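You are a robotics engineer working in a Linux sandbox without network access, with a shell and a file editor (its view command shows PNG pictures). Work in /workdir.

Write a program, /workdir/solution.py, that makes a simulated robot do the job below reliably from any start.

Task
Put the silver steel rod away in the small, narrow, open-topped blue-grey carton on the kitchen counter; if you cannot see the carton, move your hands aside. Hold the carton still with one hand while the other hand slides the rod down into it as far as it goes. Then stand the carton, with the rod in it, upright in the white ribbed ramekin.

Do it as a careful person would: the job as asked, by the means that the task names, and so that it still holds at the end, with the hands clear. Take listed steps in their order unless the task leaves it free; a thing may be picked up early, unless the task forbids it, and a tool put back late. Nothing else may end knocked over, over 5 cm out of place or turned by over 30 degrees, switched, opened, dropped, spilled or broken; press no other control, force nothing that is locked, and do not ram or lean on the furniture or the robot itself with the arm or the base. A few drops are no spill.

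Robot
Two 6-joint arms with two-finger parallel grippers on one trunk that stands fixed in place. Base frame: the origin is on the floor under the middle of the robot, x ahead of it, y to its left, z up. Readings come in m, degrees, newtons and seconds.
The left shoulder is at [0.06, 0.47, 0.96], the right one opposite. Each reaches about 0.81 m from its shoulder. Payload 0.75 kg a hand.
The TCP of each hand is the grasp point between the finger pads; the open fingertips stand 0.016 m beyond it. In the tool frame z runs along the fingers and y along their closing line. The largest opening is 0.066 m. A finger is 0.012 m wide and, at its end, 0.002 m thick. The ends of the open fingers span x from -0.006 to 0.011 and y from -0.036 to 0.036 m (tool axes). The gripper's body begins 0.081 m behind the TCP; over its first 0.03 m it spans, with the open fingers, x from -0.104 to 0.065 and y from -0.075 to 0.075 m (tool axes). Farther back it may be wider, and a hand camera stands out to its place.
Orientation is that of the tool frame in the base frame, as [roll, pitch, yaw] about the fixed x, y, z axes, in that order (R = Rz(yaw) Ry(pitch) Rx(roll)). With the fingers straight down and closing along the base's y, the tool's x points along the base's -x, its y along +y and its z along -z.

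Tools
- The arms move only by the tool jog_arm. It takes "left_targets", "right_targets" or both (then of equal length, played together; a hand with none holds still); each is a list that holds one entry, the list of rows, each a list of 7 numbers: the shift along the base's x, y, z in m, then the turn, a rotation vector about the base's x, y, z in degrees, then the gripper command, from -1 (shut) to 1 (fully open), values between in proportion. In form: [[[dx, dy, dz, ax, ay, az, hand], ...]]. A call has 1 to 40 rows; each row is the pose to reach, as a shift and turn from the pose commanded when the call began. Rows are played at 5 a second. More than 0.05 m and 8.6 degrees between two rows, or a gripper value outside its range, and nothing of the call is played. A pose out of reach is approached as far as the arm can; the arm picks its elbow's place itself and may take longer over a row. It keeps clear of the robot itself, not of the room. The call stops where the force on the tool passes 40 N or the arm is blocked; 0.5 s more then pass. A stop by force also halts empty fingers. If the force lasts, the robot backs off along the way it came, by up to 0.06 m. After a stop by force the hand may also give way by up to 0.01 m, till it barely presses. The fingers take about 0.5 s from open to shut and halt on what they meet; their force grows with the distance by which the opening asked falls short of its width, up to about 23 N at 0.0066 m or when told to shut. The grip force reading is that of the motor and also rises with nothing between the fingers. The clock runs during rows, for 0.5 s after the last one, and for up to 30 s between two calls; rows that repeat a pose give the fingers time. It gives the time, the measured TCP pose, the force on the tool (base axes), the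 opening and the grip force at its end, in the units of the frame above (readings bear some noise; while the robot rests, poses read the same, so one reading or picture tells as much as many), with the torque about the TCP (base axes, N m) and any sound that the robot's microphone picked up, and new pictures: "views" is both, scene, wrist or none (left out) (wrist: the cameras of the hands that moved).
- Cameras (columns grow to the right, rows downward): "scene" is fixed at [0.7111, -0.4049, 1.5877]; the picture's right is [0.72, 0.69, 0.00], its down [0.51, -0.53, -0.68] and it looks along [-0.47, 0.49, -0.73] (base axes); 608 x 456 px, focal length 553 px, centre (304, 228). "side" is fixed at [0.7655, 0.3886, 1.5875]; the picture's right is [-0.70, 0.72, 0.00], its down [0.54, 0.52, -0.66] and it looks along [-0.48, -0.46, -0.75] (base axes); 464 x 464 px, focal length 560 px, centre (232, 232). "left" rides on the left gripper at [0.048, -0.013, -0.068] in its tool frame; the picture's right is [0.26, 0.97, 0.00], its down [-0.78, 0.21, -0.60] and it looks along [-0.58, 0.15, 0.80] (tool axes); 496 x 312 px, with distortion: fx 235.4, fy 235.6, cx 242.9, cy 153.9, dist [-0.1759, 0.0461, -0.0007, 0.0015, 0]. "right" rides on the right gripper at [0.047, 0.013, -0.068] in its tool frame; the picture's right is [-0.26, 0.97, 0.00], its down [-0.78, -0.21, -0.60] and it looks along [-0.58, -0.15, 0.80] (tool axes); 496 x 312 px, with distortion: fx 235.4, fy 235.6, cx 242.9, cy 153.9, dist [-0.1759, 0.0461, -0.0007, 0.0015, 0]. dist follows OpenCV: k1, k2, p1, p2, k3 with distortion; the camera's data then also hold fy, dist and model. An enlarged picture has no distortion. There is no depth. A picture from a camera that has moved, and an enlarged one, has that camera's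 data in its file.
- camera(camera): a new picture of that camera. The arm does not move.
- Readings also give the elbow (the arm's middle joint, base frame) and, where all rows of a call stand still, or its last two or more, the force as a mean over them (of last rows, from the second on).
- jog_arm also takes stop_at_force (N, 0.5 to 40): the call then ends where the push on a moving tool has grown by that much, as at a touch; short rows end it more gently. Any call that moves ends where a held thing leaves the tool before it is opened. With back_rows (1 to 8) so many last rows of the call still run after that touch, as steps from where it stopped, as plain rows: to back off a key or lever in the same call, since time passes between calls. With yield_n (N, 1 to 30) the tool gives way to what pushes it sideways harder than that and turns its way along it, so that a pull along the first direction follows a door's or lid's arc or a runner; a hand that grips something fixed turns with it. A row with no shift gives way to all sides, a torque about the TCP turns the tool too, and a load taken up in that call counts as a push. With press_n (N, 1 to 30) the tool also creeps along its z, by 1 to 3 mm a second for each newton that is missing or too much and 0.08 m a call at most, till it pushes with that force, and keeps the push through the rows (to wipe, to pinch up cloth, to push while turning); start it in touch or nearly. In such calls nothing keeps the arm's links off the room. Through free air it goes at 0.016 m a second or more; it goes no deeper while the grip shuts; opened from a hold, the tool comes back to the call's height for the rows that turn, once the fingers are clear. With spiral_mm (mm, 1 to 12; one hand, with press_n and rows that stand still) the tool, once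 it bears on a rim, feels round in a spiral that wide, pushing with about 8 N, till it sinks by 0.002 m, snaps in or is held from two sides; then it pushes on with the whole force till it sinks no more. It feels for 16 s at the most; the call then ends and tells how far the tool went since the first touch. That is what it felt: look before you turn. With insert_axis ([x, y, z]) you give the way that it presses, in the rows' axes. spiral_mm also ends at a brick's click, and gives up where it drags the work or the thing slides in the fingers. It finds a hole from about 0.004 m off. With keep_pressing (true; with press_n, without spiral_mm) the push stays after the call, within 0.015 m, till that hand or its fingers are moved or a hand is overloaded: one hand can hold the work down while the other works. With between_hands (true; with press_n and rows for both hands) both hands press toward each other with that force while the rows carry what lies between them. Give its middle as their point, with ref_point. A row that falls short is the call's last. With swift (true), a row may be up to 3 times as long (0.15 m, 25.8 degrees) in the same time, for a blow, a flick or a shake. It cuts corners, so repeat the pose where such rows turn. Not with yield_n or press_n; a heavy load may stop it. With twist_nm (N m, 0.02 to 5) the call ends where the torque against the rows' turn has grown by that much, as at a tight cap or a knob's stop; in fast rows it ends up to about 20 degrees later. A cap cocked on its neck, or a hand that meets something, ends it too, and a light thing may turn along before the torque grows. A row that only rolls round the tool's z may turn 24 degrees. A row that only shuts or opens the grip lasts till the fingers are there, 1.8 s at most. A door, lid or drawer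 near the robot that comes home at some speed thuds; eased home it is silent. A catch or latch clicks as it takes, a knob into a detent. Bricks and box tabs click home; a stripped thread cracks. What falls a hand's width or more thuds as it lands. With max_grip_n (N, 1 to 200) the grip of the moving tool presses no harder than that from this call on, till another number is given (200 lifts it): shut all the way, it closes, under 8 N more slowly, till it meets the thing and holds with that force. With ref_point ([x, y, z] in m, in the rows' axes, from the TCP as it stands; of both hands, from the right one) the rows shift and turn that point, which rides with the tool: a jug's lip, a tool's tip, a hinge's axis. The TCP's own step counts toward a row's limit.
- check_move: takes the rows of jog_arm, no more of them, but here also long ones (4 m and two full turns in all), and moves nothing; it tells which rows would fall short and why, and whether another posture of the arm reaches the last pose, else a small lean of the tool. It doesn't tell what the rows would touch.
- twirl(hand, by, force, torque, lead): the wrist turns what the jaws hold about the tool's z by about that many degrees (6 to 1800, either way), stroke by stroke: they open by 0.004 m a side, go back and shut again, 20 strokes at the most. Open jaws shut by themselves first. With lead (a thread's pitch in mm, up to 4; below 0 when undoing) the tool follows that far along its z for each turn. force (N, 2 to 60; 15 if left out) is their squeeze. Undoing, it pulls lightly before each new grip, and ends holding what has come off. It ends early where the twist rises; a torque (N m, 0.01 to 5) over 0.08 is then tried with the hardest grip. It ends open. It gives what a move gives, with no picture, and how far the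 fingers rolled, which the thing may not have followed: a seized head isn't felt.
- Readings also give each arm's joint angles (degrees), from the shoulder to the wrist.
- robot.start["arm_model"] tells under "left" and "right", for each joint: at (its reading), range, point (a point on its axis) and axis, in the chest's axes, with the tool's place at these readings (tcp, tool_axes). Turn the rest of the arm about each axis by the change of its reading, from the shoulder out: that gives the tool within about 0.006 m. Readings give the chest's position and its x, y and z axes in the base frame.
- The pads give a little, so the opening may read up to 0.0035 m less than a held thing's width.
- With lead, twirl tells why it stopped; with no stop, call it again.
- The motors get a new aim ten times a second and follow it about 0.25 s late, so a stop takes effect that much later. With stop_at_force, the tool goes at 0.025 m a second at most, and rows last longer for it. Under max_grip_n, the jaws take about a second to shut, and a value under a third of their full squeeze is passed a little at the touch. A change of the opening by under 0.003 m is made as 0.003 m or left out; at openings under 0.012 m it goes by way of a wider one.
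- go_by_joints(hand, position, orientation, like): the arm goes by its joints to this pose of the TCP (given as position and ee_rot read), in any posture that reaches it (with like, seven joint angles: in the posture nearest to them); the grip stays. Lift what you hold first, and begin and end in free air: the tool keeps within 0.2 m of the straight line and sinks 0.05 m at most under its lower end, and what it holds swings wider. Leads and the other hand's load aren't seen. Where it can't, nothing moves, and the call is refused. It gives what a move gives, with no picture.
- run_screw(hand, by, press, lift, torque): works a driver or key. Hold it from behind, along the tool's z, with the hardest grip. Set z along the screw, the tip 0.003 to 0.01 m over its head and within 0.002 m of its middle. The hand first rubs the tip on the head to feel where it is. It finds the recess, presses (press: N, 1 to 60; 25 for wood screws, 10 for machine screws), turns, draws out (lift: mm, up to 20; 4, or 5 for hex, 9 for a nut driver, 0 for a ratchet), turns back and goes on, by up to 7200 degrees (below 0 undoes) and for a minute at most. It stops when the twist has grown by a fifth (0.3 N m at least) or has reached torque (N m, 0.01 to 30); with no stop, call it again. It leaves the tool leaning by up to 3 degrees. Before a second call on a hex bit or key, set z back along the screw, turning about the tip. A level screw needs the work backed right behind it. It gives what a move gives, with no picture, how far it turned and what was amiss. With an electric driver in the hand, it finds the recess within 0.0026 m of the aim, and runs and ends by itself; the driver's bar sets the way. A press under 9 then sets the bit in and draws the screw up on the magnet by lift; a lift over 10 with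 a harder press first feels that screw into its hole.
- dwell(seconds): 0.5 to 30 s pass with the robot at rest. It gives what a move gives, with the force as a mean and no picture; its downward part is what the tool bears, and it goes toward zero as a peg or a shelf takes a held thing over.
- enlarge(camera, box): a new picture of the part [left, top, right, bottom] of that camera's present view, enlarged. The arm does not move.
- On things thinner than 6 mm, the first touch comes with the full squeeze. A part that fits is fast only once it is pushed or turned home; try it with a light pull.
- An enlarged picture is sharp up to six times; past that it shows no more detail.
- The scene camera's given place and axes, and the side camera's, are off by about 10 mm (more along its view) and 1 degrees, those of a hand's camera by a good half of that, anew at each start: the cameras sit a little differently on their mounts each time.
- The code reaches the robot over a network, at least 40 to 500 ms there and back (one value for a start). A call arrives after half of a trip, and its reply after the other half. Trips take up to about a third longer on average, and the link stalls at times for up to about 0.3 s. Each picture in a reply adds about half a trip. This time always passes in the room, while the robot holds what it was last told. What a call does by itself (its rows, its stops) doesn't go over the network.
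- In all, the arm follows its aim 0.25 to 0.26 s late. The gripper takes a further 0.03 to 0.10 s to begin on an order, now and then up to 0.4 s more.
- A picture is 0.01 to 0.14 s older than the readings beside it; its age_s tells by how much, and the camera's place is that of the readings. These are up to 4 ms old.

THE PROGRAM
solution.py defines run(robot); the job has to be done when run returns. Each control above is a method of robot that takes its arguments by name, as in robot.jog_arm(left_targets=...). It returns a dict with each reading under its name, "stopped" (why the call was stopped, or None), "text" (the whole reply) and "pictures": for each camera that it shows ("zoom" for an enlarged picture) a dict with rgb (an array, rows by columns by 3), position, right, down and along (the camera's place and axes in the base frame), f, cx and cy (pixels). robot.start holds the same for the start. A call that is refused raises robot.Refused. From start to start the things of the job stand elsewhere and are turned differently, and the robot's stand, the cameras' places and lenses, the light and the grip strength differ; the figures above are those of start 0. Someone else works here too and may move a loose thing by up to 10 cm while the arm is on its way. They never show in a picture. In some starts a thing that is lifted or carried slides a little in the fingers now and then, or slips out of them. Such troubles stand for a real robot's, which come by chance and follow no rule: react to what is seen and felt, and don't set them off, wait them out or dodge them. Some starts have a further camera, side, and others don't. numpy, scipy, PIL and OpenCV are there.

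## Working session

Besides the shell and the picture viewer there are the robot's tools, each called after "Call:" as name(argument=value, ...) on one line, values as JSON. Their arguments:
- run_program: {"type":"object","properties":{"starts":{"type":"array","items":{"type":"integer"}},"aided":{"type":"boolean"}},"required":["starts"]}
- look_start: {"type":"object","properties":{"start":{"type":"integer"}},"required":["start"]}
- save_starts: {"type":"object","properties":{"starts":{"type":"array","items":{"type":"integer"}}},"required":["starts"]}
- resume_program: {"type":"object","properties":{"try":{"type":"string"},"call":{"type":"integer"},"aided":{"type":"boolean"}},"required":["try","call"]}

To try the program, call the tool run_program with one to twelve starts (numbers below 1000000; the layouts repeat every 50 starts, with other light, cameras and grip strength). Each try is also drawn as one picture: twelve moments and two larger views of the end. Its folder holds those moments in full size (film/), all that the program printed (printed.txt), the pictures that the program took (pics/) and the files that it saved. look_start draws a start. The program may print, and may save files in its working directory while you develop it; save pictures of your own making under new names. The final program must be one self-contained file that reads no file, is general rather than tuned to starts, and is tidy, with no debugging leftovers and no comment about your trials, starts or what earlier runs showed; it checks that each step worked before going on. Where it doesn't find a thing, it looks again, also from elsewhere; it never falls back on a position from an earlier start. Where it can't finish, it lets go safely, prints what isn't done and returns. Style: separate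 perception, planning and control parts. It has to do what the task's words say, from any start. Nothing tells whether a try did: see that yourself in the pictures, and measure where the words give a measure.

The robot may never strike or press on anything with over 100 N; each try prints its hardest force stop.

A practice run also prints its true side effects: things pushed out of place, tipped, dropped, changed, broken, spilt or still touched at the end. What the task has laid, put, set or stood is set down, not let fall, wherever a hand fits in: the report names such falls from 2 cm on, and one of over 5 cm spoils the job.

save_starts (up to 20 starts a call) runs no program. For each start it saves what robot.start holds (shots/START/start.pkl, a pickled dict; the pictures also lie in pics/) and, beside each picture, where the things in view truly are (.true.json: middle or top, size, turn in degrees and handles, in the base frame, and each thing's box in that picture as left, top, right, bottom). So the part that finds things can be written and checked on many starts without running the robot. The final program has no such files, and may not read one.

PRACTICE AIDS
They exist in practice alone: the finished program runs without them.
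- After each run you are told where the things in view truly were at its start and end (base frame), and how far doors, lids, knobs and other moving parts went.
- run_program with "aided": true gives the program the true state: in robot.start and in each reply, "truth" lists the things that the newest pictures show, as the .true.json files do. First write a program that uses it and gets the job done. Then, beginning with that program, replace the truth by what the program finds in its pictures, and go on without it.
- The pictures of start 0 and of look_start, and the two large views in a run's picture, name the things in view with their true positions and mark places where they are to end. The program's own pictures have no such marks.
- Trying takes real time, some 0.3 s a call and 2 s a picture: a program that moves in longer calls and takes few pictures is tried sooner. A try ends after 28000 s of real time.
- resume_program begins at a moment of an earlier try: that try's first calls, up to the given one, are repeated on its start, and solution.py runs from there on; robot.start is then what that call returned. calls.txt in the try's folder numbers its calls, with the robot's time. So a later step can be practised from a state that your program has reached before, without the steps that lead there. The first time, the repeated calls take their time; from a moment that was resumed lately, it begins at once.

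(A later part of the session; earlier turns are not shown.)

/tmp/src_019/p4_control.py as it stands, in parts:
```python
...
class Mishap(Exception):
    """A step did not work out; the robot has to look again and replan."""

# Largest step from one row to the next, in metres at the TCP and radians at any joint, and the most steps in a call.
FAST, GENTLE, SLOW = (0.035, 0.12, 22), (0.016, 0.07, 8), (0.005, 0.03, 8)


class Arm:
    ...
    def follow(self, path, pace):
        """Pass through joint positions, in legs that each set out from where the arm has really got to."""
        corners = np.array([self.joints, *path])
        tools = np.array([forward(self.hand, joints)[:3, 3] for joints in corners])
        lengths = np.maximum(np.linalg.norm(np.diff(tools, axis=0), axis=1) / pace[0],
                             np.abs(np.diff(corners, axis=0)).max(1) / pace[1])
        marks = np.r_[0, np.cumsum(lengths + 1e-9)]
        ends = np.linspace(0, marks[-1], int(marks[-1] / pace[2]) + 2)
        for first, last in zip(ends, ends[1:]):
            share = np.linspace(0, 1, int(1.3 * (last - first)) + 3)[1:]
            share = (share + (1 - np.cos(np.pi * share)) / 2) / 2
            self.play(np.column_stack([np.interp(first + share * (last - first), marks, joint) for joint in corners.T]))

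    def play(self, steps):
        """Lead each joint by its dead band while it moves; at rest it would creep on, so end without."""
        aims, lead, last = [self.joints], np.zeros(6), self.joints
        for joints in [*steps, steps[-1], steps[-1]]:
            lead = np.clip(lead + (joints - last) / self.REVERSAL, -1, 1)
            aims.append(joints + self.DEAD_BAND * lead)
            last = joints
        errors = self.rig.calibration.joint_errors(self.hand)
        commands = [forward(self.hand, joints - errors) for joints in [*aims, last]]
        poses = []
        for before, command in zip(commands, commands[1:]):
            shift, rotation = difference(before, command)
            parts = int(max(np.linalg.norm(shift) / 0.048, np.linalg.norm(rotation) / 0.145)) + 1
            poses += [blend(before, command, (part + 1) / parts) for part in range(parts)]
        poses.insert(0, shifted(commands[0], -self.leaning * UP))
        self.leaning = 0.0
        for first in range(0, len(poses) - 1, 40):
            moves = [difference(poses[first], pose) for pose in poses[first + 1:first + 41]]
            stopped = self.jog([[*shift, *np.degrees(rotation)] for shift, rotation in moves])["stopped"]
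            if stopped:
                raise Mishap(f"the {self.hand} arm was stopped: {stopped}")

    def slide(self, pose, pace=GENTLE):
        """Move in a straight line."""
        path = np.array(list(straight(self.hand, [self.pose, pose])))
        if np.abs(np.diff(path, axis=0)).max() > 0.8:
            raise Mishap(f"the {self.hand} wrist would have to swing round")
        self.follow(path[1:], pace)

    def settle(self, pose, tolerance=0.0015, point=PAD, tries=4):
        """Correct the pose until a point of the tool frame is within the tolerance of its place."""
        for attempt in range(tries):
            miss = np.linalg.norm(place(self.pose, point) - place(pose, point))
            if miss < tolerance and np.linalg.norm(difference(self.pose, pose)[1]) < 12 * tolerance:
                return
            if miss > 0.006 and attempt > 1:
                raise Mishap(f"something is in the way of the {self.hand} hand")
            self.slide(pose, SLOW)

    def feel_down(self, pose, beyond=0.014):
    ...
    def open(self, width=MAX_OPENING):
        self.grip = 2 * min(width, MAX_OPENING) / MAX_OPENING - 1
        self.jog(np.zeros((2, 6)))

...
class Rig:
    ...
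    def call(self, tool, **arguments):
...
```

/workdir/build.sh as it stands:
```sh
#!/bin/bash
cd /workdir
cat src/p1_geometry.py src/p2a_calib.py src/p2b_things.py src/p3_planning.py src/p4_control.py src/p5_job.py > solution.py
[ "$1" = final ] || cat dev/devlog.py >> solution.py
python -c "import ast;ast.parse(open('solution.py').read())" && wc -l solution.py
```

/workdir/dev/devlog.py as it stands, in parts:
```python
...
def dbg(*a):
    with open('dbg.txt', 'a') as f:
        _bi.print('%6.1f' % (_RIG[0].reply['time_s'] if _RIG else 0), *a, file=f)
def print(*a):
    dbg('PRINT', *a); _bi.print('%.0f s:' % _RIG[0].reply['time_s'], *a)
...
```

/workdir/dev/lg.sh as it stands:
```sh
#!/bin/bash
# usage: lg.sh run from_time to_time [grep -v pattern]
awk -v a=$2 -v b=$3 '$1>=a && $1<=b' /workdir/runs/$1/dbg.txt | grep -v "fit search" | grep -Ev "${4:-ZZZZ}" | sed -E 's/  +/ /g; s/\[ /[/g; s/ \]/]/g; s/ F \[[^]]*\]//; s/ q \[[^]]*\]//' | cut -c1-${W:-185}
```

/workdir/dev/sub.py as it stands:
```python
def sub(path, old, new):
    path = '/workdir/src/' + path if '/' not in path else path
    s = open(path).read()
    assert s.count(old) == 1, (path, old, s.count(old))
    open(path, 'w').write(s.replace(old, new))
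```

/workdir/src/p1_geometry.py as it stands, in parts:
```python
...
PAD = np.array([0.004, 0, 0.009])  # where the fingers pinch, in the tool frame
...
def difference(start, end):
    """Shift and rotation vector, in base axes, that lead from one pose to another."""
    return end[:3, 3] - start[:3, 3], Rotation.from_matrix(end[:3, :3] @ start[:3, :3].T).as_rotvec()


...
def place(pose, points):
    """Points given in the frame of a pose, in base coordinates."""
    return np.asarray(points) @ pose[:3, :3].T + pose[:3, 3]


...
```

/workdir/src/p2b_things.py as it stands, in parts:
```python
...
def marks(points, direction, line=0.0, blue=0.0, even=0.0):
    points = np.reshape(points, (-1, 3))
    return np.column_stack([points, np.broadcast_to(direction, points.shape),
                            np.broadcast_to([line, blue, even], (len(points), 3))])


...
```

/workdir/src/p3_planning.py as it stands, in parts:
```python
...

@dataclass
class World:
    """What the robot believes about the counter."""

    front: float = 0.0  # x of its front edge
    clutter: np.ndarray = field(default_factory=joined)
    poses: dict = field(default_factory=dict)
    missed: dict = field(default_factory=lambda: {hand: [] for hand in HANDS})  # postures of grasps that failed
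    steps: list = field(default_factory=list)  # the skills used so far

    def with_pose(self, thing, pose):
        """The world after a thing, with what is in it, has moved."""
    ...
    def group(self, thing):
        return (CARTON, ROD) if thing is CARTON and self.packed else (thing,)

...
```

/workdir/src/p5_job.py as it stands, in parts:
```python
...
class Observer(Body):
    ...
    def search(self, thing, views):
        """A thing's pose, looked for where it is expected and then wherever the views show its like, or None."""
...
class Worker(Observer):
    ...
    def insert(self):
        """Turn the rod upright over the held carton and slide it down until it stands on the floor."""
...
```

```bash
cd /workdir; grep " right at " runs/024_start88/dbg.txt | sed -E 's/  +/ /g; s/\[ /[/g; s/ \]/]/g' | sed -n 8,90p | cut -c1-170
```

```text
 99.0 #31 right at [0.3368 -0.2203 1.083] miss [-0.6 -0.1 5.3] [-1.9 -0.3 0.4] F [6.4, 5.2, 5.5] w 0.066 q [43. -75. 70. -2. 96. 42.]
 103.5 #32 right at [0.2331 -0.5942 1.1454] miss [-2.5 -1.2 5.9] [0.2 -0.9 0.] F [-3.3, 4.7, -4.3] w 0.066 q [-36. -104. 87. 1. 107. -1.]
 135.0 #48 right at [0.4105 0.0447 0.9929] miss [-1.7 -1.3 -17.3] [-1.9 0.8 0.2] F [-4.4, -11.8, -2.7] w 0.05 q [71. -42. 62. -77. 57. 98.]
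 140.8 #51 right at [0.4184 0.0545 0.9685] miss [1.7 0.8 0.1] [0.4 -0.1 0.1] F [-0.3, -1.9, -1.3] w 0.05 q [71. -38. 59. -80. 56. 103.]
 142.8 #52 right at [0.4183 0.056 0.96] miss [-0.5 -0.7 -0.2] [-0.3 0. -0.] F [-5.0, -14.1, -2.1] w 0.05 q [71. -37. 59. -80. 56. 104.]
 148.8 #55 right at [0.4501 0.062 0.9482] miss [0.2 -0.3 -0.4] [0. 0.2 -0.2] F [-5.6, -14.8, -1.0] w 0.05 q [68. -32. 52. -79. 54. 101.]
 150.9 #56 right at [0.459 0.0655 0.9431] miss [-1.3 1.2 -1.7] [0.3 0. 0.2] F [0.3, 1.5, -0.7] w 0.05 q [67. -30. 50. -80. 53. 101.]
 152.6 #57 right at [0.4625 0.0634 0.9453] miss [2.1 -0.9 0.5] [0.1 -0.1 -0.2] F [2.8, 9.0, -0.9] w 0.05 q [67. -30. 50. -79. 54. 100.]
 154.2 #58 right at [0.4603 0.0648 0.9448] miss [-0.1 0.5 0.] [-0.3 0. 0.1] F [-3.9, -9.8, -1.5] w 0.05 q [67. -30. 50. -79. 53. 100.]
 182.7 #76 right at [0.4191 0.0583 0.956] miss [1. 0.5 -3.9] [-0.8 -0. 0.] F [5.1, 17.0, -1.9] w 0.0488 q [71. -35. 58. -80. 57. 104.]
 185.2 #77 right at [0.4109 0.048 1.0125] miss [-0.5 0.1 2.7] [-0. 0.2 -0.1] F [-2.7, -11.0, -4.2] w 0.0488 q [71. -42. 59. -76. 58. 98.]
 191.9 #78 right at [0.2354 -0.5924 1.1602] miss [-0.2 0.6 20.7] [0.1 -1.3 -1.8] F [2.5, 0.1, 5.1] w 0.0488 q [-36. -104. 84. 1. 109. 1.]
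 210.5 #87 right at [0.4118 -0.0076 0.9958] miss [-0.4 -0.4 -15.2] [-1.4 0.9 0.1] F [-0.5, -0.9, -1.6] w 0.0656 q [53. -52. 58. -0. 56. -0.]
 217.1 #89 right at [0.2363 -0.5926 1.1543] miss [0.7 0.3 14.8] [-1. -1.3 -0.] F [-3.3, 0.3, -2.7] w 0.0656 q [-35. -104. 85. -0. 107. 0.]
 305.4 #134 right at [0.4122 0.0454 0.9932] miss [0.1 -1.8 -17.] [-1.9 0.3 -0.3] F [-1.7, -8.0, -2.4] w 0.0496 q [71. -41. 61. -77. 57. 98.]
 311.1 #137 right at [0.4168 0.055 0.9694] miss [-0.2 0.2 0.9] [0.3 0.1 0.3] F [-1.1, -1.0, -1.2] w 0.0496 q [71. -38. 59. -79. 56. 102.]
 313.1 #138 right at [0.4186 0.0574 0.961] miss [-0. -0.6 0.8] [-0.1 0. -0.2] F [-2.4, -8.8, -1.5] w 0.0496 q [71. -36. 58. -80. 57. 103.]
 319.2 #141 right at [0.4487 0.0645 0.9482] miss [-1.2 1. -0.7] [0.2 -0. 0.4] F [2.6, 6.3, -0.1] w 0.0496 q [68. -31. 52. -79. 55. 101.]
 321.4 #142 right at [0.4605 0.0644 0.9419] miss [0.2 -1. -3.] [-0.4 0.2 -0.2] F [-4.7, -9.8, -1.2] w 0.0496 q [67. -29. 49. -78. 55. 99.]
 323.1 #143 right at [0.4619 0.0673 0.9507] miss [1.7 1.9 5.9] [0.7 -0.5 -0.3] F [5.8, 12.2, 0.8] w 0.0496 q [67. -29. 47. -79. 55. 99.]
 324.9 #144 right at [0.4593 0.0638 0.9382] miss [-0.9 -1.6 -6.6] [-0.6 0.6 0.1] F [-2.7, -7.1, -2.8] w 0.0496 q [67. -29. 49. -78. 54. 99.]
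 327.2 #145 right at [0.4175 0.0594 0.9546] miss [-0.3 2.2 0.5] [-0.2 -0.5 -0.1] F [1.6, 6.7, -2.8] w 0.0496 q [71. -35. 56. -79. 58. 103.]
 329.7 #146 right at [0.4113 0.0475 1.0065] miss [0.3 0.2 2.4] [0.3 0.1 0.] F [-0.4, -0.2, -2.2] w 0.0496 q [71. -42. 58. -76. 59. 97.]
 336.4 #147 right at [0.2371 -0.5926 1.1578] miss [1.5 0.3 18.3] [0.3 -1.1 -1.6] F [3.3, -0.6, 5.7] w 0.0496 q [-36. -103. 84. 1. 109. 1.]
 354.9 #156 right at [0.4107 -0.0073 0.9971] miss [-1.4 -1.2 -13.9] [-1.1 0.9 0.3] F [-10.2, -11.2, -6.8] w 0.0656 q [53. -52. 58. 0. 56. -0.]
 361.5 #158 right at [0.2365 -0.5928 1.154] miss [0.9 0.1 14.5] [-0.9 -1.3 0.1] F [-0.2, 2.3, -0.5] w 0.0656 q [-35. -104. 85. 0. 107. 0.]
 376.6 #163 right at [0.4132 0.0461 0.992] miss [0.9 -0.5 -18.2] [-1.8 0.6 -0.1] F [-0.1, -2.9, -1.4] w 0.05 q [71. -42. 61. -77. 56. 98.]
 381.9 #166 right at [0.4167 0.0534 0.9684] miss [-0.6 -1.5 0.2] [-0. -0.1 -0.1] F [-1.7, -8.9, -1.9] w 0.05 q [71. -38. 60. -80. 56. 103.]
 384.0 #167 right at [0.4187 0.0581 0.9603] miss [-0. 0.3 0.1] [-0.1 0.1 0.] F [-2.8, -11.4, -1.9] w 0.05 q [71. -36. 58. -80. 56. 103.]
 390.3 #170 right at [0.4474 0.0648 0.9464] miss [-2.3 1. -2.3] [0.1 0.4 0.4] F [-3.5, -7.7, -2.1] w 0.05 q [68. -32. 53. -79. 54. 101.]
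 392.6 #171 right at [0.4606 0.0659 0.9457] miss [0.6 0.1 0.9] [0.3 -0.1 -0.1] F [-2.2, -5.9, -0.6] w 0.05 q [67. -30. 50. -79. 53. 100.]
 498.9 #231 right at [0.4631 0.0685 1.0186] miss [1.6 1.9 -7.1] [-0.8 0.3 -0.3] F [3.9, 8.2, -1.7] w 0.0208 q [67. -33. 42. -71. 57. 86.]
 512.4 #238 right at [0.6493 -0.1944 1.027] miss [0.6 -0.2 1.3] [-0. -0.1 0.2] F [-1.2, -1.1, -1.4] w 0.0208 q [34. -49. 68. -83. 32. 94.]
 518.2 #243 right at [0.6489 -0.1946 1.0128] miss [-0.6 0.2 1.9] [0.2 0.1 0.] F [-0.4, 0.3, -2.4] w 0.0208 q [34. -48. 69. -87. 31. 99.]
 520.6 #244 right at [0.6486 -0.195 0.9966] miss [-0.8 -0.2 -0.3] [-0.2 -0.1 0.2] F [3.4, 2.2, -2.2] w 0.0208 q [34. -47. 71. -92. 31. 104.]
 523.1 #245 right at [0.6486 -0.1973 0.9802] miss [-0.9 -2.5 -0.4] [0.2 0. -0.5] F [-1.3, -0.2, -0.8] w 0.0208 q [34. -46. 72. -95. 32. 109.]
 525.6 #246 right at [0.6496 -0.1923 0.9629] miss [0.1 2.4 -1.3] [-0.3 -0. 0.4] F [-2.3, -1.9, -3.2] w 0.0208 q [34. -44. 72. -99. 32. 112.]
 527.4 #247 right at [0.65 -0.1959 0.9612] miss [0.5 -1.1 2.3] [0.4 -0.2 -0.2] F [-0.2, -0.3, -1.4] w 0.0208 q [34. -44. 72. -100. 32. 114.]
 529.3 #248 right at [0.6484 -0.1949 0.9571] miss [-1.1 -0.1 -0.1] [-0.2 0.1 0.1] F [-6.5, -4.7, -1.8] w 0.0208 q [34. -43. 73. -100. 32. 114.]
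 531.1 #249 right at [0.6497 -0.1941 0.9571] miss [0.2 0.7 4.] [0.1 -0.3 0.] F [-0.9, -2.3, -1.1] w 0.0208 q [34. -43. 72. -101. 32. 115.]
 533.1 #250 right at [0.6496 -0.1939 0.9568] miss [0.2 0.9 3.8] [0.2 -0.4 0.1] F [-1.7, -1.2, 2.0] w 0.0208 q [34. -43. 72. -101. 32. 116.]
 538.8 #254 right at [0.6097 -0.1946 0.9761] miss [2.6 -0.8 4.] [0.3 -0.4 0.1] F [8.5, 6.7, -0.1] w 0.0488 q [37. -50. 81. -102. 35. 118.]
 541.0 #255 right at [0.5952 -0.1987 1.0182] miss [-1.1 0.5 -3.9] [-0.4 0.5 -0.2] F [2.9, 3.2, -1.7] w 0.0488 q [38. -57. 82. -91. 35. 106.]
 546.8 #256 right at [0.2371 -0.5942 1.1568] miss [1.5 -1.2 17.3] [-0.3 -1.2 -1.1] F [-1.8, -0.1, -1.6] w 0.0488 q [-35. -103. 84. 0. 108. 1.]
```

```bash
cd /workdir; grep -l "in the way" runs/0{18,19,2}*/dbg.txt; head -c 1500 runs/024_start88/calls.txt; sed -n 140,146p runs/024_start88/calls.txt | cut -c1-900
```

```text
runs/024_start88/dbg.txt
1 4.0 s jog_arm
2 9.4 s jog_arm
3 12.9 s jog_arm
4 13.0 s camera
5 19.0 s jog_arm
6 19.1 s camera
7 24.5 s jog_arm
8 24.7 s camera
9 30.5 s jog_arm
10 30.6 s camera
11 36.8 s jog_arm
12 37.0 s camera
13 41.4 s jog_arm
14 41.5 s camera
15 46.7 s jog_arm
16 51.8 s jog_arm
17 55.2 s jog_arm
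18 59.8 s jog_arm
19 59.9 s camera
20 65.9 s jog_arm
21 66.0 s camera
22 71.5 s jog_arm
23 71.6 s camera
24 77.4 s jog_arm
25 77.5 s camera
26 84.0 s jog_arm
27 84.1 s camera
28 88.5 s jog_arm
29 88.6 s camera
30 93.9 s jog_arm
31 99.0 s jog_arm
32 103.5 s jog_arm
33 103.7 s camera
34 108.6 s camera
35 109.0 s enlarge
36 109.4 s enlarge
37 109.8 s enlarge
38 110.2 s camera
39 112.4 s enlarge
40 116.7 s enlarge
41 120.7 s enlarge
42 122.3 s camera
43 123.7 s enlarge
44 124.5 s enlarge
45 125.3 s enlarge
46 126.1 s enlarge
47 128.2 s jog_arm
48 135.0 s jog_arm
49 135.1 s enlarge
50 135.4 s camera
51 140.8 s jog_arm
52 142.8 s jog_arm
53 143.0 s enlarge
54 143.2 s camera
55 148.8 s jog_arm
56 150.9 s jog_arm
57 152.6 s jog_arm
58 154.2 s jog_arm
59 156.3 s jog_arm
60 156.4 s enlarge
61 156.6 s camera
62 157.7 s jog_arm
63 159.0 s jog_arm
64 163.1 s jog_arm
65 163.2 s enlarge
66 163.4 s camera
67 166.2 s jog_arm
68 168.2 s jog_arm
69 168.3 s enlarge
70 168.6 s camera
71 171.4 s jog_arm
72 173.9 s jog_arm
73 178.0 s jog_arm
74 179.2 s jog_arm
75 180.5 s jog_arm
76 182.7 s jog_arm
77 185.2 s jog_arm
78 191.9 s jog_arm
79 192.1 s camera
80 192.3 s enlarge
81 192.7 s camera
82 194.1 s jog_arm
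83 198.140 313.5 s camera
141 319.2 s jog_arm
142 321.4 s jog_arm
143 323.1 s jog_arm
144 324.9 s jog_arm
145 327.2 s jog_arm
146 329.7 s jog_arm
```

```bash
cd /workdir; cat > dev/t66.py <<'EOF'
import re,glob,numpy as np
seqs=[]
for r in sorted(glob.glob('runs/0*')):
    if r[5:8]<'018': continue
    L=open(r+'/dbg.txt').read().split('\n'); cur=[]
    for l in L:
        m=re.search(r'(left|right) at \[(.*?)\] miss \[(.*?)\]',l)
        if m: cur.append(np.array(m.group(3).split(),float))
        elif 'fit' in l or '>' in l or 'PRINT' in l:
            if ('> close' in l or 'in the way' in l) and cur: seqs.append((r[5:],'take',cur[1:]))
            if 'fit slip_in rod' in l and lu and cur: seqs.append((r[5:],'line',cur))
            if '> ' in l: lu='line_up' in l
            cur=[]
for kind in ('take','line'):
    Q=[s for s in seqs if s[1]==kind and len(s[2])]
    print(kind,len(Q),np.bincount([len(s[2]) for s in Q]),np.percentile([np.linalg.norm(s[2][-1]) for s in Q],[50,75,90,97,100]).round(1))
    for s in Q:
        if len(s[2])>=4 and np.linalg.norm(s[2][-1])>2: print(s[0],[m.tolist() for m in s[2]])
EOF
python dev/t66.py
```

```text
take 278 [  0 159  60  33   8  18] [1.  1.2 1.4 1.7 6.9]
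018_start34 [[0.2, 1.8, -0.3], [-1.7, -1.7, -0.7], [0.9, 1.9, -0.3], [-0.2, -2.3, 1.3], [0.8, 2.4, -1.0]]
019_start53 [[3.0, 1.5, 1.9], [-1.6, -0.9, 4.0], [-0.3, 0.3, -5.8], [0.1, 0.7, 4.8], [0.0, -0.6, -3.9]]
021_start64 [[1.2, -1.1, -2.4], [-0.5, 1.7, -1.5], [0.9, -1.6, -4.1], [-0.8, 2.2, 2.8], [0.2, -2.1, -3.4]]
021_start68 [[0.1, 0.2, -1.7], [-0.1, 1.4, 2.3], [-0.3, -0.4, -2.3], [-0.3, -0.7, -2.4], [0.6, 1.2, 2.6]]
022_start77 [[-0.9, -0.3, -1.7], [1.1, 0.8, 3.4], [0.0, -0.0, -3.4], [0.1, -0.5, 4.2], [-0.2, 0.7, -3.8]]
022_start77 [[-1.4, -1.0, -3.0], [0.8, 0.5, 1.9], [-1.3, -0.2, -1.0], [0.8, 0.4, 2.0], [-0.9, -0.8, -2.1]]
024_start87 [[-1.1, -1.0, -1.1], [0.9, 1.8, 0.6], [-1.1, -1.1, 0.3], [0.7, 1.5, -0.4], [-0.4, -2.8, 1.0]]
line 60 [ 0 28 19  6  3  4] [0.9 1.3 1.4 2.7 2.8]
018_start39 [[-0.1, 1.1, -2.0], [1.5, -0.9, 1.9], [-1.0, 0.9, -1.4], [0.3, -0.9, 2.0], [-0.4, 0.7, -2.7]]
021_start63 [[-0.1, 1.0, -0.4], [0.3, -1.6, 0.2], [-1.0, 1.3, -3.1], [1.6, 0.1, 4.4], [-1.0, 0.1, -2.6]]
023_start81 [[-0.4, 0.1, -2.6], [-0.3, 0.2, 3.7], [-0.4, -0.5, -2.1], [0.2, 0.9, 3.6], [-0.6, -0.6, -2.5]]
```

```bash
cd /workdir; cat > /tmp/e5.py <<'EOF'
import sys; sys.path.insert(0,'dev')
from sub import sub
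f='p4_control.py'
sub(f, '''# Largest step from one row to the next, in metres at the TCP and radians at any joint, and the most steps in a call.
FAST, GENTLE, SLOW = (0.035, 0.12, 22), (0.016, 0.07, 8), (0.005, 0.03, 8)
''', '''@dataclass
class Pace:
    shift: float  # of the TCP from one row to the next, at most
    swing: float  # of any joint from one row to the next, at most
    steps: int  # in one call, at most
    lead: float = 1.0  # share of the joints' dead band that is made up for


FAST, GENTLE, SLOW = Pace(0.035, 0.12, 22), Pace(0.016, 0.07, 8), Pace(0.005, 0.03, 8)
DAMPED = replace(SLOW, lead=0.65)
''')
sub(f, '''axis=1) / pace[0],
                             np.abs(np.diff(corners, axis=0)).max(1) / pace[1])''', '''axis=1) / pace.shift,
                             np.abs(np.diff(corners, axis=0)).max(1) / pace.swing)''')
sub(f, 'int(marks[-1] / pace[2])', 'int(marks[-1] / pace.steps)')
sub(f, '''            self.play(np.column_stack([np.interp(first + share * (last - first), marks, joint) for joint in corners.T]))

    def play(self, steps):''', '''            steps = np.column_stack([np.interp(first + share * (last - first), marks, joint) for joint in corners.T])
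            self.play(steps, pace.lead * self.DEAD_BAND)

    def play(self, steps, dead_band):''')
sub(f, 'aims.append(joints + self.DEAD_BAND * lead)', 'aims.append(joints + dead_band * lead)')
sub(f, '''    def settle(self, pose, tolerance=0.0015, point=PAD, tries=4):
        """Correct the pose until a point of the tool frame is within the tolerance of its place."""
        for attempt in range(tries):
            miss = np.linalg.norm(place(self.pose, point) - place(pose, point))
            if miss < tolerance and np.linalg.norm(difference(self.pose, pose)[1]) < 12 * tolerance:
                return
            if miss > 0.006 and attempt > 1:
                raise Mishap(f"something is in the way of the {self.hand} hand")
            self.slide(pose, SLOW)
''', '''    def settle(self, pose, tolerance=0.0015, point=PAD):
        """Correct the pose until a point of the tool frame is within the tolerance of its place."""
        pace, before = SLOW, np.zeros(3)
        for attempt in range(5):
            miss = place(self.pose, point) - place(pose, point)
            if np.linalg.norm(miss) < tolerance and np.linalg.norm(difference(self.pose, pose)[1]) < 12 * tolerance:
                return
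            if miss @ before < -2 * tolerance ** 2:  # overshot
                pace = DAMPED
            elif np.linalg.norm(miss) > 0.006 and attempt > 1:
                raise Mishap(f"something is in the way of the {self.hand} hand")
            self.slide(pose, pace)
            before = miss
''')
EOF
python /tmp/e5.py; ./build.sh; W=150 dev/lg.sh 024_start78 0 2000 "fit |  #|let_go|withdraw|close|feel_down|rss|> find|> take"; grep -c glance runs/024*/dbg.txt; W=150 dev/lg.sh 024_start89 0 2000 "fit |  #|let_go|withdraw|close|feel_down|rss|> find|> take"
```

```text
1906 solution.py
 9.5 > tour #2 
 102.2 > move #46 left carton p60 w22 c0.0 
 152.4 > carry #59 left 
 191.5 > pack #85 right carton p25 w22 c0.0 left rod p-0 w11 c0.0
 236.1 PRINT Trouble: the rod is not where it was seen before.
 245.7 > put_back #112 right
 264.3 > glance #121 
 289.3 > glance #136 
 324.4 > pack #147 right carton p25 w22 c0.0 left rod p-30 w11 c4.8
 384.1 > insert #177 
 409.6 > line_up #191 
 452.6 > carry #216 right ramekin
 497.8 PRINT The rod is in the carton, and the carton stands in the ramekin.
runs/024_start100/dbg.txt:3
runs/024_start70/dbg.txt:0
runs/024_start77/dbg.txt:1
runs/024_start78/dbg.txt:2
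runs/024_start86/dbg.txt:1
runs/024_start87/dbg.txt:2
runs/024_start88/dbg.txt:2
runs/024_start89/dbg.txt:0
 9.3 > tour #2 
 113.5 > move #46 left carton p35 w22 c0.1 
 174.1 > carry #59 left 
 214.0 > pack #83 right carton p25 w22 c0.0 left rod p-0 w11 c0.0
 283.6 > insert #113 
 310.5 > line_up #126 
 376.3 > carry #151 right ramekin
 433.1 PRINT The rod is in the carton, and the carton stands in the ramekin.
```

Call:
run_program(starts=[101,102,103,104,105,106,107,108], aided=true)

```text
start 101: the program ran to its end; ended at 354 s after 186 calls; force stops 0; side effects: none; picture: runs/025_start101/film.png
truly, at the start (base frame, m): eyelet setter middle [0.44, 0.2, 0.895], turned -90.0 degrees; open eyelet setter carton middle [0.602, 0.039, 0.925], turned 93.0 degrees; eyelet setters carton top [0.602, 0.039, 0.894], turned 93.0 degrees; ramekin middle [0.626, -0.144, 0.913], turned -113.0 degrees
truly, at the end (base frame, m): eyelet setter middle [0.621, -0.153, 0.962], turned 159.0 degrees; open eyelet setter carton middle [0.625, -0.148, 0.933], turned 71.0 degrees; eyelet setters carton top [0.625, -0.148, 0.902], turned 71.0 degrees; ramekin middle [0.626, -0.144, 0.913], turned -113.0 degrees
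truly, parts that move: left beige cupboard door turns from 0 (shut) to 100 (open) degrees: 0 at the start, 0 to 0 on the way, 0 at the end
351 s: The rod is in the carton, and the carton stands in the ramekin.

start 102: the program ran to its end; ended at 545 s after 251 calls; force stops 0; side effects: none; picture: runs/025_start102/film.png
truly, at the start (base frame, m): eyelet setter middle [0.34, 0.2, 0.895], turned -90.0 degrees; open eyelet setter carton middle [0.574, 0.147, 0.925], turned 125.0 degrees; eyelet setters carton top [0.574, 0.147, 0.894], turned 125.0 degrees; ramekin middle [0.402, -0.231, 0.913], turned 13.0 degrees
truly, at the end (base frame, m): eyelet setter middle [0.399, -0.239, 0.961], turned 18.0 degrees; open eyelet setter carton middle [0.402, -0.233, 0.933], turned 84.0 degrees; eyelet setters carton top [0.402, -0.233, 0.902], turned 84.0 degrees; ramekin middle [0.402, -0.231, 0.913], turned 14.0 degrees; tea towel middle [0.518, -0.75, 0.893], its own corners [[0.404, -0.917, 0.891], [0.409, -0.915, 0.893], [0.408, -0.908, 0.894], [0.408, -0.904, 0.896]], 27% lying open
253 s: Trouble: the fingers did not get the rod as planned.
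544 s: The rod is in the carton, and the carton stands in the ramekin.

start 103: the program ran to its end; ended at 492 s after 251 calls; force stops 0; side effects: none; picture: runs/025_start103/film.png
truly, at the start (base frame, m): eyelet setter middle [0.39, 0.2, 0.895], turned -90.0 degrees; open eyelet setter carton middle [0.508, 0.239, 0.925], turned -48.0 degrees; eyelet setters carton top [0.508, 0.239, 0.894], turned -48.0 degrees; ramekin middle [0.525, -0.182, 0.913], turned 42.0 degrees
truly, at the end (base frame, m): eyelet setter middle [0.521, -0.188, 0.962], turned 80.0 degrees; open eyelet setter carton middle [0.525, -0.183, 0.933], turned -119.0 degrees; eyelet setters carton top [0.525, -0.183, 0.902], turned -119.0 degrees; ramekin middle [0.525, -0.182, 0.913], turned 42.0 degrees; tea towel middle [0.568, -0.75, 0.893], its own corners [[0.454, -0.917, 0.891], [0.459, -0.915, 0.893], [0.458, -0.908, 0.894], [0.458, -0.904, 0.896]], 27% lying open
257 s: Trouble: the left arm was stopped: stopped in row 9 (left hand): the held thing left the tool; the commanded pose is now the measured one.
488 s: The rod is in the carton, and the carton stands in the ramekin.

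start 104: the program ran to its end; ended at 383 s after 184 calls; force stops 0; side effects: none; picture: runs/025_start104/film.png
truly, at the start (base frame, m): eyelet setter middle [0.39, 0.25, 0.895], turned -90.0 degrees; open eyelet setter carton middle [0.455, 0.079, 0.925], turned 50.0 degrees; eyelet setters carton top [0.455, 0.079, 0.894], turned 50.0 degrees; ramekin middle [0.504, -0.238, 0.913], turned 94.0 degrees
truly, at the end (base frame, m): eyelet setter middle [0.509, -0.234, 0.962], turned 147.0 degrees; open eyelet setter carton middle [0.504, -0.239, 0.933], turned 58.0 degrees; eyelet setters carton top [0.504, -0.239, 0.902], turned 58.0 degrees; ramekin middle [0.504, -0.238, 0.913], turned 94.0 degrees; tea towel middle [0.568, -0.7, 0.893], its own corners [[0.454, -0.867, 0.891], [0.459, -0.865, 0.893], [0.458, -0.859, 0.894], [0.458, -0.854, 0.896]], 27% lying open
380 s: The rod is in the carton, and the carton stands in the ramekin.

start 105: the program ran to its end; ended at 431 s after 196 calls; force stops 0; side effects: none; picture: runs/025_start105/film.png
truly, at the start (base frame, m): eyelet setter middle [0.39, 0.25, 0.895], turned -90.0 degrees; open eyelet setter carton middle [0.49, 0.258, 0.925], turned -25.0 degrees; eyelet setters carton top [0.49, 0.258, 0.894], turned -25.0 degrees; ramekin middle [0.452, -0.161, 0.913], turned -126.0 degrees; tea towel middle [0.568, -0.7, 0.893], its own corners [[0.454, -0.867, 0.891], [0.459, -0.865, 0.893], [0.458, -0.858, 0.894], [0.458, -0.854, 0.896]], 27% lying open
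truly, at the end (base frame, m): eyelet setter middle [0.45, -0.156, 0.962], turned 164.0 degrees; open eyelet setter carton middle [0.449, -0.163, 0.933], turned -111.0 degrees; eyelet setters carton top [0.449, -0.163, 0.902], turned -111.0 degrees; ramekin middle [0.452, -0.161, 0.913], turned -126.0 degrees; tea towel middle [0.568, -0.7, 0.893], its own corners [[0.454, -0.867, 0.891], [0.459, -0.865, 0.893], [0.458, -0.858, 0.894], [0.458, -0.854, 0.896]], 27% lying open
truly, parts that move: left beige cupboard door turns from 0 (shut) to 100 (open) degrees: 0 at the start, 0 to 0 on the way, 0 at the end
426 s: The rod is in the carton, and the carton stands in the ramekin.

start 106: the program ran to its end; ended at 405 s after 186 calls; force stops 0; side effects: none; picture: runs/025_start106/film.png
truly, at the start (base frame, m): eyelet setter middle [0.39, 0.25, 0.895], turned -90.0 degrees; open eyelet setter carton middle [0.624, 0.135, 0.925], turned 93.0 degrees; eyelet setters carton top [0.624, 0.135, 0.894], turned 93.0 degrees; ramekin middle [0.495, -0.17, 0.913], turned -144.0 degrees
truly, at the end (base frame, m): eyelet setter middle [0.493, -0.184, 0.962], turned 171.0 degrees; open eyelet setter carton middle [0.496, -0.174, 0.935], turned 85.0 degrees; eyelet setters carton top [0.497, -0.17, 0.904], turned 85.0 degrees; ramekin middle [0.495, -0.17, 0.913], turned -144.0 degrees; tea towel middle [0.568, -0.7, 0.893], its own corners [[0.454, -0.867, 0.891], [0.459, -0.865, 0.893], [0.458, -0.859, 0.894], [0.458, -0.854, 0.896]], 27% lying open
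394 s: The rod is in the carton, and the carton stands in the ramekin.

start 107: the program ran to its end; ended at 454 s after 239 calls; force stops 0; side effects: none; picture: runs/025_start107/film.png
truly, at the start (base frame, m): eyelet setter middle [0.39, 0.25, 0.895], turned -90.0 degrees; open eyelet setter carton middle [0.575, 0.121, 0.925], turned -73.0 degrees; eyelet setters carton top [0.575, 0.121, 0.894], turned -73.0 degrees; ramekin middle [0.562, -0.094, 0.913], turned -58.0 degrees; tea towel middle [0.568, -0.7, 0.893], its own corners [[0.454, -0.867, 0.891], [0.459, -0.865, 0.893], [0.458, -0.858, 0.894], [0.458, -0.854, 0.896]], 27% lying open
truly, at the end (base frame, m): eyelet setter middle [0.565, -0.09, 0.961], turned -26.0 degrees; open eyelet setter carton middle [0.562, -0.095, 0.933], turned -121.0 degrees; eyelet setters carton top [0.562, -0.095, 0.902], turned -121.0 degrees; ramekin middle [0.562, -0.094, 0.913], turned -58.0 degrees; tea towel middle [0.568, -0.7, 0.893], its own corners [[0.454, -0.867, 0.891], [0.459, -0.865, 0.893], [0.458, -0.858, 0.894], [0.458, -0.854, 0.896]], 27% lying open
229 s: Trouble: the rod is not where it was seen before.
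452 s: The rod is in the carton, and the carton stands in the ramekin.

start 108: the program ran to its end; ended at 387 s after 187 calls; force stops 0; side effects: none; picture: runs/025_start108/film.png
truly, at the start (base frame, m): eyelet setter middle [0.34, 0.2, 0.895], turned -90.0 degrees; open eyelet setter carton middle [0.496, 0.213, 0.925], turned 136.0 degrees; eyelet setters carton top [0.496, 0.213, 0.894], turned 136.0 degrees; ramekin middle [0.34, -0.21, 0.913], turned 2.0 degrees
truly, at the end (base frame, m): eyelet setter middle [0.339, -0.204, 0.962], turned -176.0 degrees; open eyelet setter carton middle [0.342, -0.21, 0.933], turned 96.0 degrees; eyelet setters carton top [0.342, -0.21, 0.902], turned 96.0 degrees; ramekin middle [0.34, -0.21, 0.913], turned 2.0 degrees; tea towel middle [0.518, -0.75, 0.893], its own corners [[0.404, -0.917, 0.891], [0.409, -0.915, 0.893], [0.408, -0.908, 0.894], [0.408, -0.904, 0.896]], 27% lying open
383 s: The rod is in the carton, and the carton stands in the ramekin.
```

```bash
cd /workdir; W=220 dev/lg.sh 025_start106 325 400 "rss" | grep -v "ramekin \[" | tail -42; ls runs/025_start106/film
```

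```text
 331.8 #146 left at [0.5005 0.0972 0.9869] miss [0. -0.4 0.1] [0.1 -0.2 -0.1] w 0.0378
 334.4 #147 left at [0.4925 0.1045 1.0371] miss [1.1 -0.9 0.2] [-0.1 0.4 -0.1] w 0.0378
 341.0 #148 left at [0.2723 0.4522 1.1557] miss [-1.3 0.9 16.2] [0.4 -0.1 -2.1] w 0.0378
 341.0 fit rod_in_carton rod [67, 68] q 0.47 seen 1.94 m 0.41 mid [0.4858 0.0497 0.9546] z [0.024 0.037 -0.999] yaw -100 d [0.6 1.1 -0.9] [-4.7 0.4 -0.] TRUE [3. 5. 1.] 168.0 180
 341.0 > carry #150 right ramekin
 347.5 #153 right at [0.4837 0.0353 1.0148] miss [1.7 0.5 -8.8] [-0.9 0.6 -0.1] w 0.0207
 347.5 fit slip_in carton [71, 72] q 0.45 seen 1.59 m 0.38 mid [0.4849 0.0413 0.9935] z [0.023 0.012 1.] yaw 80 d [1.6 0.3 -1.6] [0.2 1.8 0.7] TRUE [1. 2. 1.] 81.0 1
 357.1 #159 right at [0.4983 -0.1763 1.0278] miss [1.5 -0.4 4.2] [0.4 0.2 0.3] w 0.0207
 357.1 fit slip_in carton [75, 76] q 0.49 seen 1.59 m 0.41 mid [0.4984 -0.1716 1.0048] z [0.014 0.023 1.] yaw 84 d [2. 0.6 -0.3] [0.2 -0.1 -0.1] TRUE [2. 1. -1.] 85.0 2
 357.1 > feel_down #163 right 
 362.3 #164 right at [0.4952 -0.1731 1.011] miss [-2.6 0.3 -0.8] [0.1 -0.2 0.] w 0.0207
 365.0 #165 right at [0.4991 -0.1744 0.9947] miss [1.3 -1. -0.2] [0. 0.1 -0.3] w 0.0207
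 367.6 #166 right at [0.4967 -0.1726 0.9789] miss [-1.2 0.8 0.2] [-0.2 -0.1 0.1] w 0.0207
 370.3 #167 right at [0.4979 -0.1739 0.9632] miss [0.1 -0.5 0.3] [0. 0. 0.1] w 0.0207
 372.4 #168 right at [0.4962 -0.1731 0.9583] miss [-1.6 0.3 -0.9] [-0.1 0. 0.] w 0.0207
 374.5 #169 right at [0.4983 -0.1745 0.9549] miss [0.5 -1.1 0.5] [0.2 0.1 0.] w 0.0207
 376.6 #170 right at [0.499 -0.174 0.9547] miss [1.1 -0.6 3.9] [0.4 0. -0.1] w 0.0207
 378.6 #171 right at [0.4991 -0.1732 0.9544] miss [1.3 0.2 3.7] [0.6 -0.1 -0.4] w 0.0207
 379.7 < feel_down -0.00144901639278305 0.0207
 379.7 > let_go #172 right
 384.9 #175 right at [0.4938 -0.2119 0.9767] miss [0.6 1.9 5.4] [0.2 -0.6 0.1] w 0.0489
 387.4 #176 right at [0.4842 -0.2205 1.022] miss [1.4 -0.6 0.7] [0. -0.1 -0.1] w 0.0489
 394.2 #177 right at [0.2351 -0.5922 1.1475] miss [-0.5 0.7 8.] [-0.4 0.1 1.2] w 0.0489
 394.2 > withdraw #177 
 394.2 > let_go #177 left
 394.2 > let_go #177 right
 394.2 > find #177 ramekin carton rod
 394.2 fit examine carton [82] q 0.34 seen 0.74 m 0.24 mid [0.4989 -0.1723 0.933] z [0. 0. 1.] yaw 82 d [-0.2 -4.9 0.] [0. 0. -1.5] TRUE [3. 2. -2.] 85.0 8
 394.2 fit examine carton [82] q 0.42 seen 0.74 m 0.30 mid [0.498 -0.1753 0.933] z [0. 0. 1.] yaw 84 d [-1. -7.8 0.] [0. 0. 0.7] TRUE [2. -1. -2.] 85.0 8
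 394.2 fit examine carton [82] q 0.43 seen 0.72 m 0.31 mid [0.4948 -0.1825 0.925] z [0. 0. 1.] yaw 85 d [-3.3 -7.2 0.] [0. 0. -5.] TRUE [-1. -8. -10.] 85.0 8
 394.2 fit examine carton [83] q 0.06 seen 0.53 m 0.04 mid [0.6754 -0.3868 0.925] z [0. 0. 1.] yaw 6 d [-0.6 1.2 0.] [0. 0. 5.6] TRUE [179. -213. -10.] 85.0 8
 394.2 fit examine carton [83] q 0.13 seen 0.75 m 0.09 mid [0.662 -0.3876 0.925] z [0. 0. 1.] yaw -3 d [-14. 0.4 0.] [0. 0. -3.4] TRUE [166. -214. -10.] 85.0 8
 394.2 fit examine carton [83] q 0.28 seen 0.67 m 0.19 mid [0.6916 -0.3619 0.906] z [-0.122 -0.993 0.] yaw -97 d [29.6 25.7 0.] [0. 0. -7.] TRUE [196. -188. -29.] 85.0 8
 394.2 fit examine carton [84] q 0.24 seen 0.60 m 0.16 mid [0.699 -0.3408 0.925] z [0. 0. 1.] yaw -7 d [1. -0.8 0.] [0. 0. -7.] TRUE [203. -167. -10.] 85.0 8
 394.2 fit examine carton [84] q 0.22 seen 0.62 m 0.15 mid [0.7012 -0.3313 0.925] z [0. 0. 1.] yaw -6 d [3.2 8.7 0.] [0. 0. -5.5] TRUE [205. -157. -10.] 85.0 8
 394.2 fit examine carton [84] q 0.35 seen 0.45 m 0.21 mid [0.7244 -0.3539 0.901] z [-0.995 0.102 0.] yaw -96 d [25.4 -13.1 0.] [-0. -0. 39.1] TRUE [228. -180. -34.] 85.0 8
 394.2 fit examine carton [85] q 0.43 seen 0.72 m 0.30 mid [0.4948 -0.1826 0.925] z [0. 0. 1.] yaw 85 d [-0.1 -1.2 0.] [0. 0. -0.6] TRUE [-1. -9. -10.] 85.0 8
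 394.2 fit examine carton [85] q 0.43 seen 0.72 m 0.30 mid [0.4948 -0.1826 0.925] z [0. 0. 1.] yaw 85 d [-0.1 -1.2 0.] [0. 0. -0.9] TRUE [-1. -9. -10.] 85.0 8
 394.2 fit examine carton [85] q 0.43 seen 0.72 m 0.30 mid [0.4948 -0.1826 0.925] z [0. 0. 1.] yaw 85 d [-0. 0. 0.] [0. 0. -50.1] TRUE [-1. -9. -10.] 85.0 8
 394.2 fit rod_in_carton rod [87] q 0.62 seen 1.00 m 0.47 mid [0.4955 -0.1835 0.9631] z [0.037 0.258 -0.965] yaw -96 d [-3.2 0.1 2.7] [2.8 -2.3 -0.] TRUE [3. 0. 1.] 171.0 160
 394.2 PRINT The rod is in the carton, and the carton stands in the ramekin.
00_0s.png
01_33s.png
02_56s.png
03_91s.png
04_112s.png
05_132s.png
06_171s.png
07_203s.png
08_236s.png
09_312s.png
10_387s.png
11_405s.png
```

```bash
cd /workdir; W=220 dev/lg.sh 025_start102 225 256 "rss" | tail -22
```

```text
 226.4 #91 right at [0.4972 0.0269 0.9484] miss [-0.3 -2. -2.1] [-0. -0.1 -0.2] w 0.0499
 228.9 #92 right at [0.5 0.0412 0.9451] miss [0. 0.9 -0.3] [0.1 0. 0.1] w 0.0499
 228.9 > close #92 right 
 231.3 < close None 0.0208
 231.3 fit take carton [46, 47] q 0.37 seen 0.67 m 0.26 mid [0.5013 0.0461 0.925] z [0.001 -0. 1.] yaw 79 d [-0. -0.4 0.] [-0. -0. -0.] TRUE [2. 5. -1.] 79.0 0
 233.5 > take #96 left rod p-0 w11 c0.0
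 239.1 #98 left at [0.3631 0.2078 0.9937] miss [-0.1 0.9 -8.3] [1.2 0.9 -0.1] w 0.0391
 239.1 fit shift_of rod [48, 49] q 0.57 seen 1.62 m 0.48 mid [0.3403 0.1993 0.8955] z [-1. -0.003 0.] yaw -180 d [0. 0.1 0.] [-0. -0. 0.3] TRUE [0. -1. 0.] -90.0 90
 239.1 fit shift_of rod [48, 49] q 0.57 seen 1.62 m 0.48 mid [0.3404 0.1993 0.8955] z [-1. -0. 0.] yaw -180 d [0.1 0.2 0.] [-0. -0. 0.2] TRUE [0. -1. 0.] -90.0 90
 239.1 fit shift_of rod [48, 49] q 0.47 seen 1.62 m 0.40 mid [0.3409 0.1992 0.8955] z [0.998 0.059 -0.] yaw -177 d [0.5 -0.1 0.] [-0. -0. 3.4] TRUE [1. -1. 0.] -90.0 90
 242.9 #101 left at [0.369 0.202 0.9625] miss [-1.1 0.6 0.] [-0. -0. 0.2] w 0.0391
 245.1 #102 left at [0.3717 0.1987 0.9518] miss [-0.7 -0.6 -0.2] [-0.1 -0. 0.] w 0.0391
 245.1 fit shift_of rod [50, 51] q 0.56 seen 1.58 m 0.47 mid [0.3403 0.1993 0.8955] z [-1. -0.005 0.] yaw -180 d [-0.1 0. 0.] [-0. 0. 0.3] TRUE [0. -1. 0.] -90.0 90
 245.1 fit shift_of rod [50, 51] q 0.56 seen 1.58 m 0.47 mid [0.3403 0.1992 0.8955] z [-1. -0.008 0.] yaw -180 d [-0.1 -0.1 0.] [-0. 0. 0.4] TRUE [0. -1. 0.] -90.0 90
 245.1 fit shift_of rod [50, 51] q 0.48 seen 1.59 m 0.40 mid [0.3408 0.1991 0.8955] z [0.998 0.056 -0.] yaw -177 d [0.5 -0.1 0.] [-0. 0. 2.8] TRUE [1. -1. 0.] -90.0 90
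 248.9 #105 left at [0.3719 0.2006 0.9179] miss [-0.2 1.3 -0.3] [0.1 0. -0.1] w 0.0391
 251.1 #106 left at [0.3719 0.1984 0.9067] miss [-0.4 -1.1 -0.3] [-0.1 -0.2 -0.2] w 0.0391
 251.1 > close #106 left 
 252.8 < close None 0.0
 252.8 PRINT Trouble: the fingers did not get the rod as planned.
 252.8 > withdraw #107 
 252.8 > let_go #107 left
```

```bash
cd /workdir; ls; wc -l src/*; cat build.sh; ls runs | tail -20
```

```text
build.sh
dev
mk.py
pics
runs
sheet.py
shots
solution.py
src
start0
tab.py
view
  188 src/p1_geometry.py
  242 src/p2a_calib.py
  377 src/p2b_things.py
  458 src/p3_planning.py
  178 src/p4_control.py
  372 src/p5_job.py
 1815 total
#!/bin/bash
cd /workdir
cat src/p1_geometry.py src/p2a_calib.py src/p2b_things.py src/p3_planning.py src/p4_control.py src/p5_job.py > solution.py
[ "$1" = final ] || cat dev/devlog.py >> solution.py
python -c "import ast;ast.parse(open('solution.py').read())" && wc -l solution.py
023_start82
023_start83
023_start84
023_start85
024_start100
024_start70
024_start77
024_start78
024_start86
024_start87
024_start88
024_start89
025_start101
025_start102
025_start103
025_start104
025_start105
025_start106
025_start107
025_start108
```

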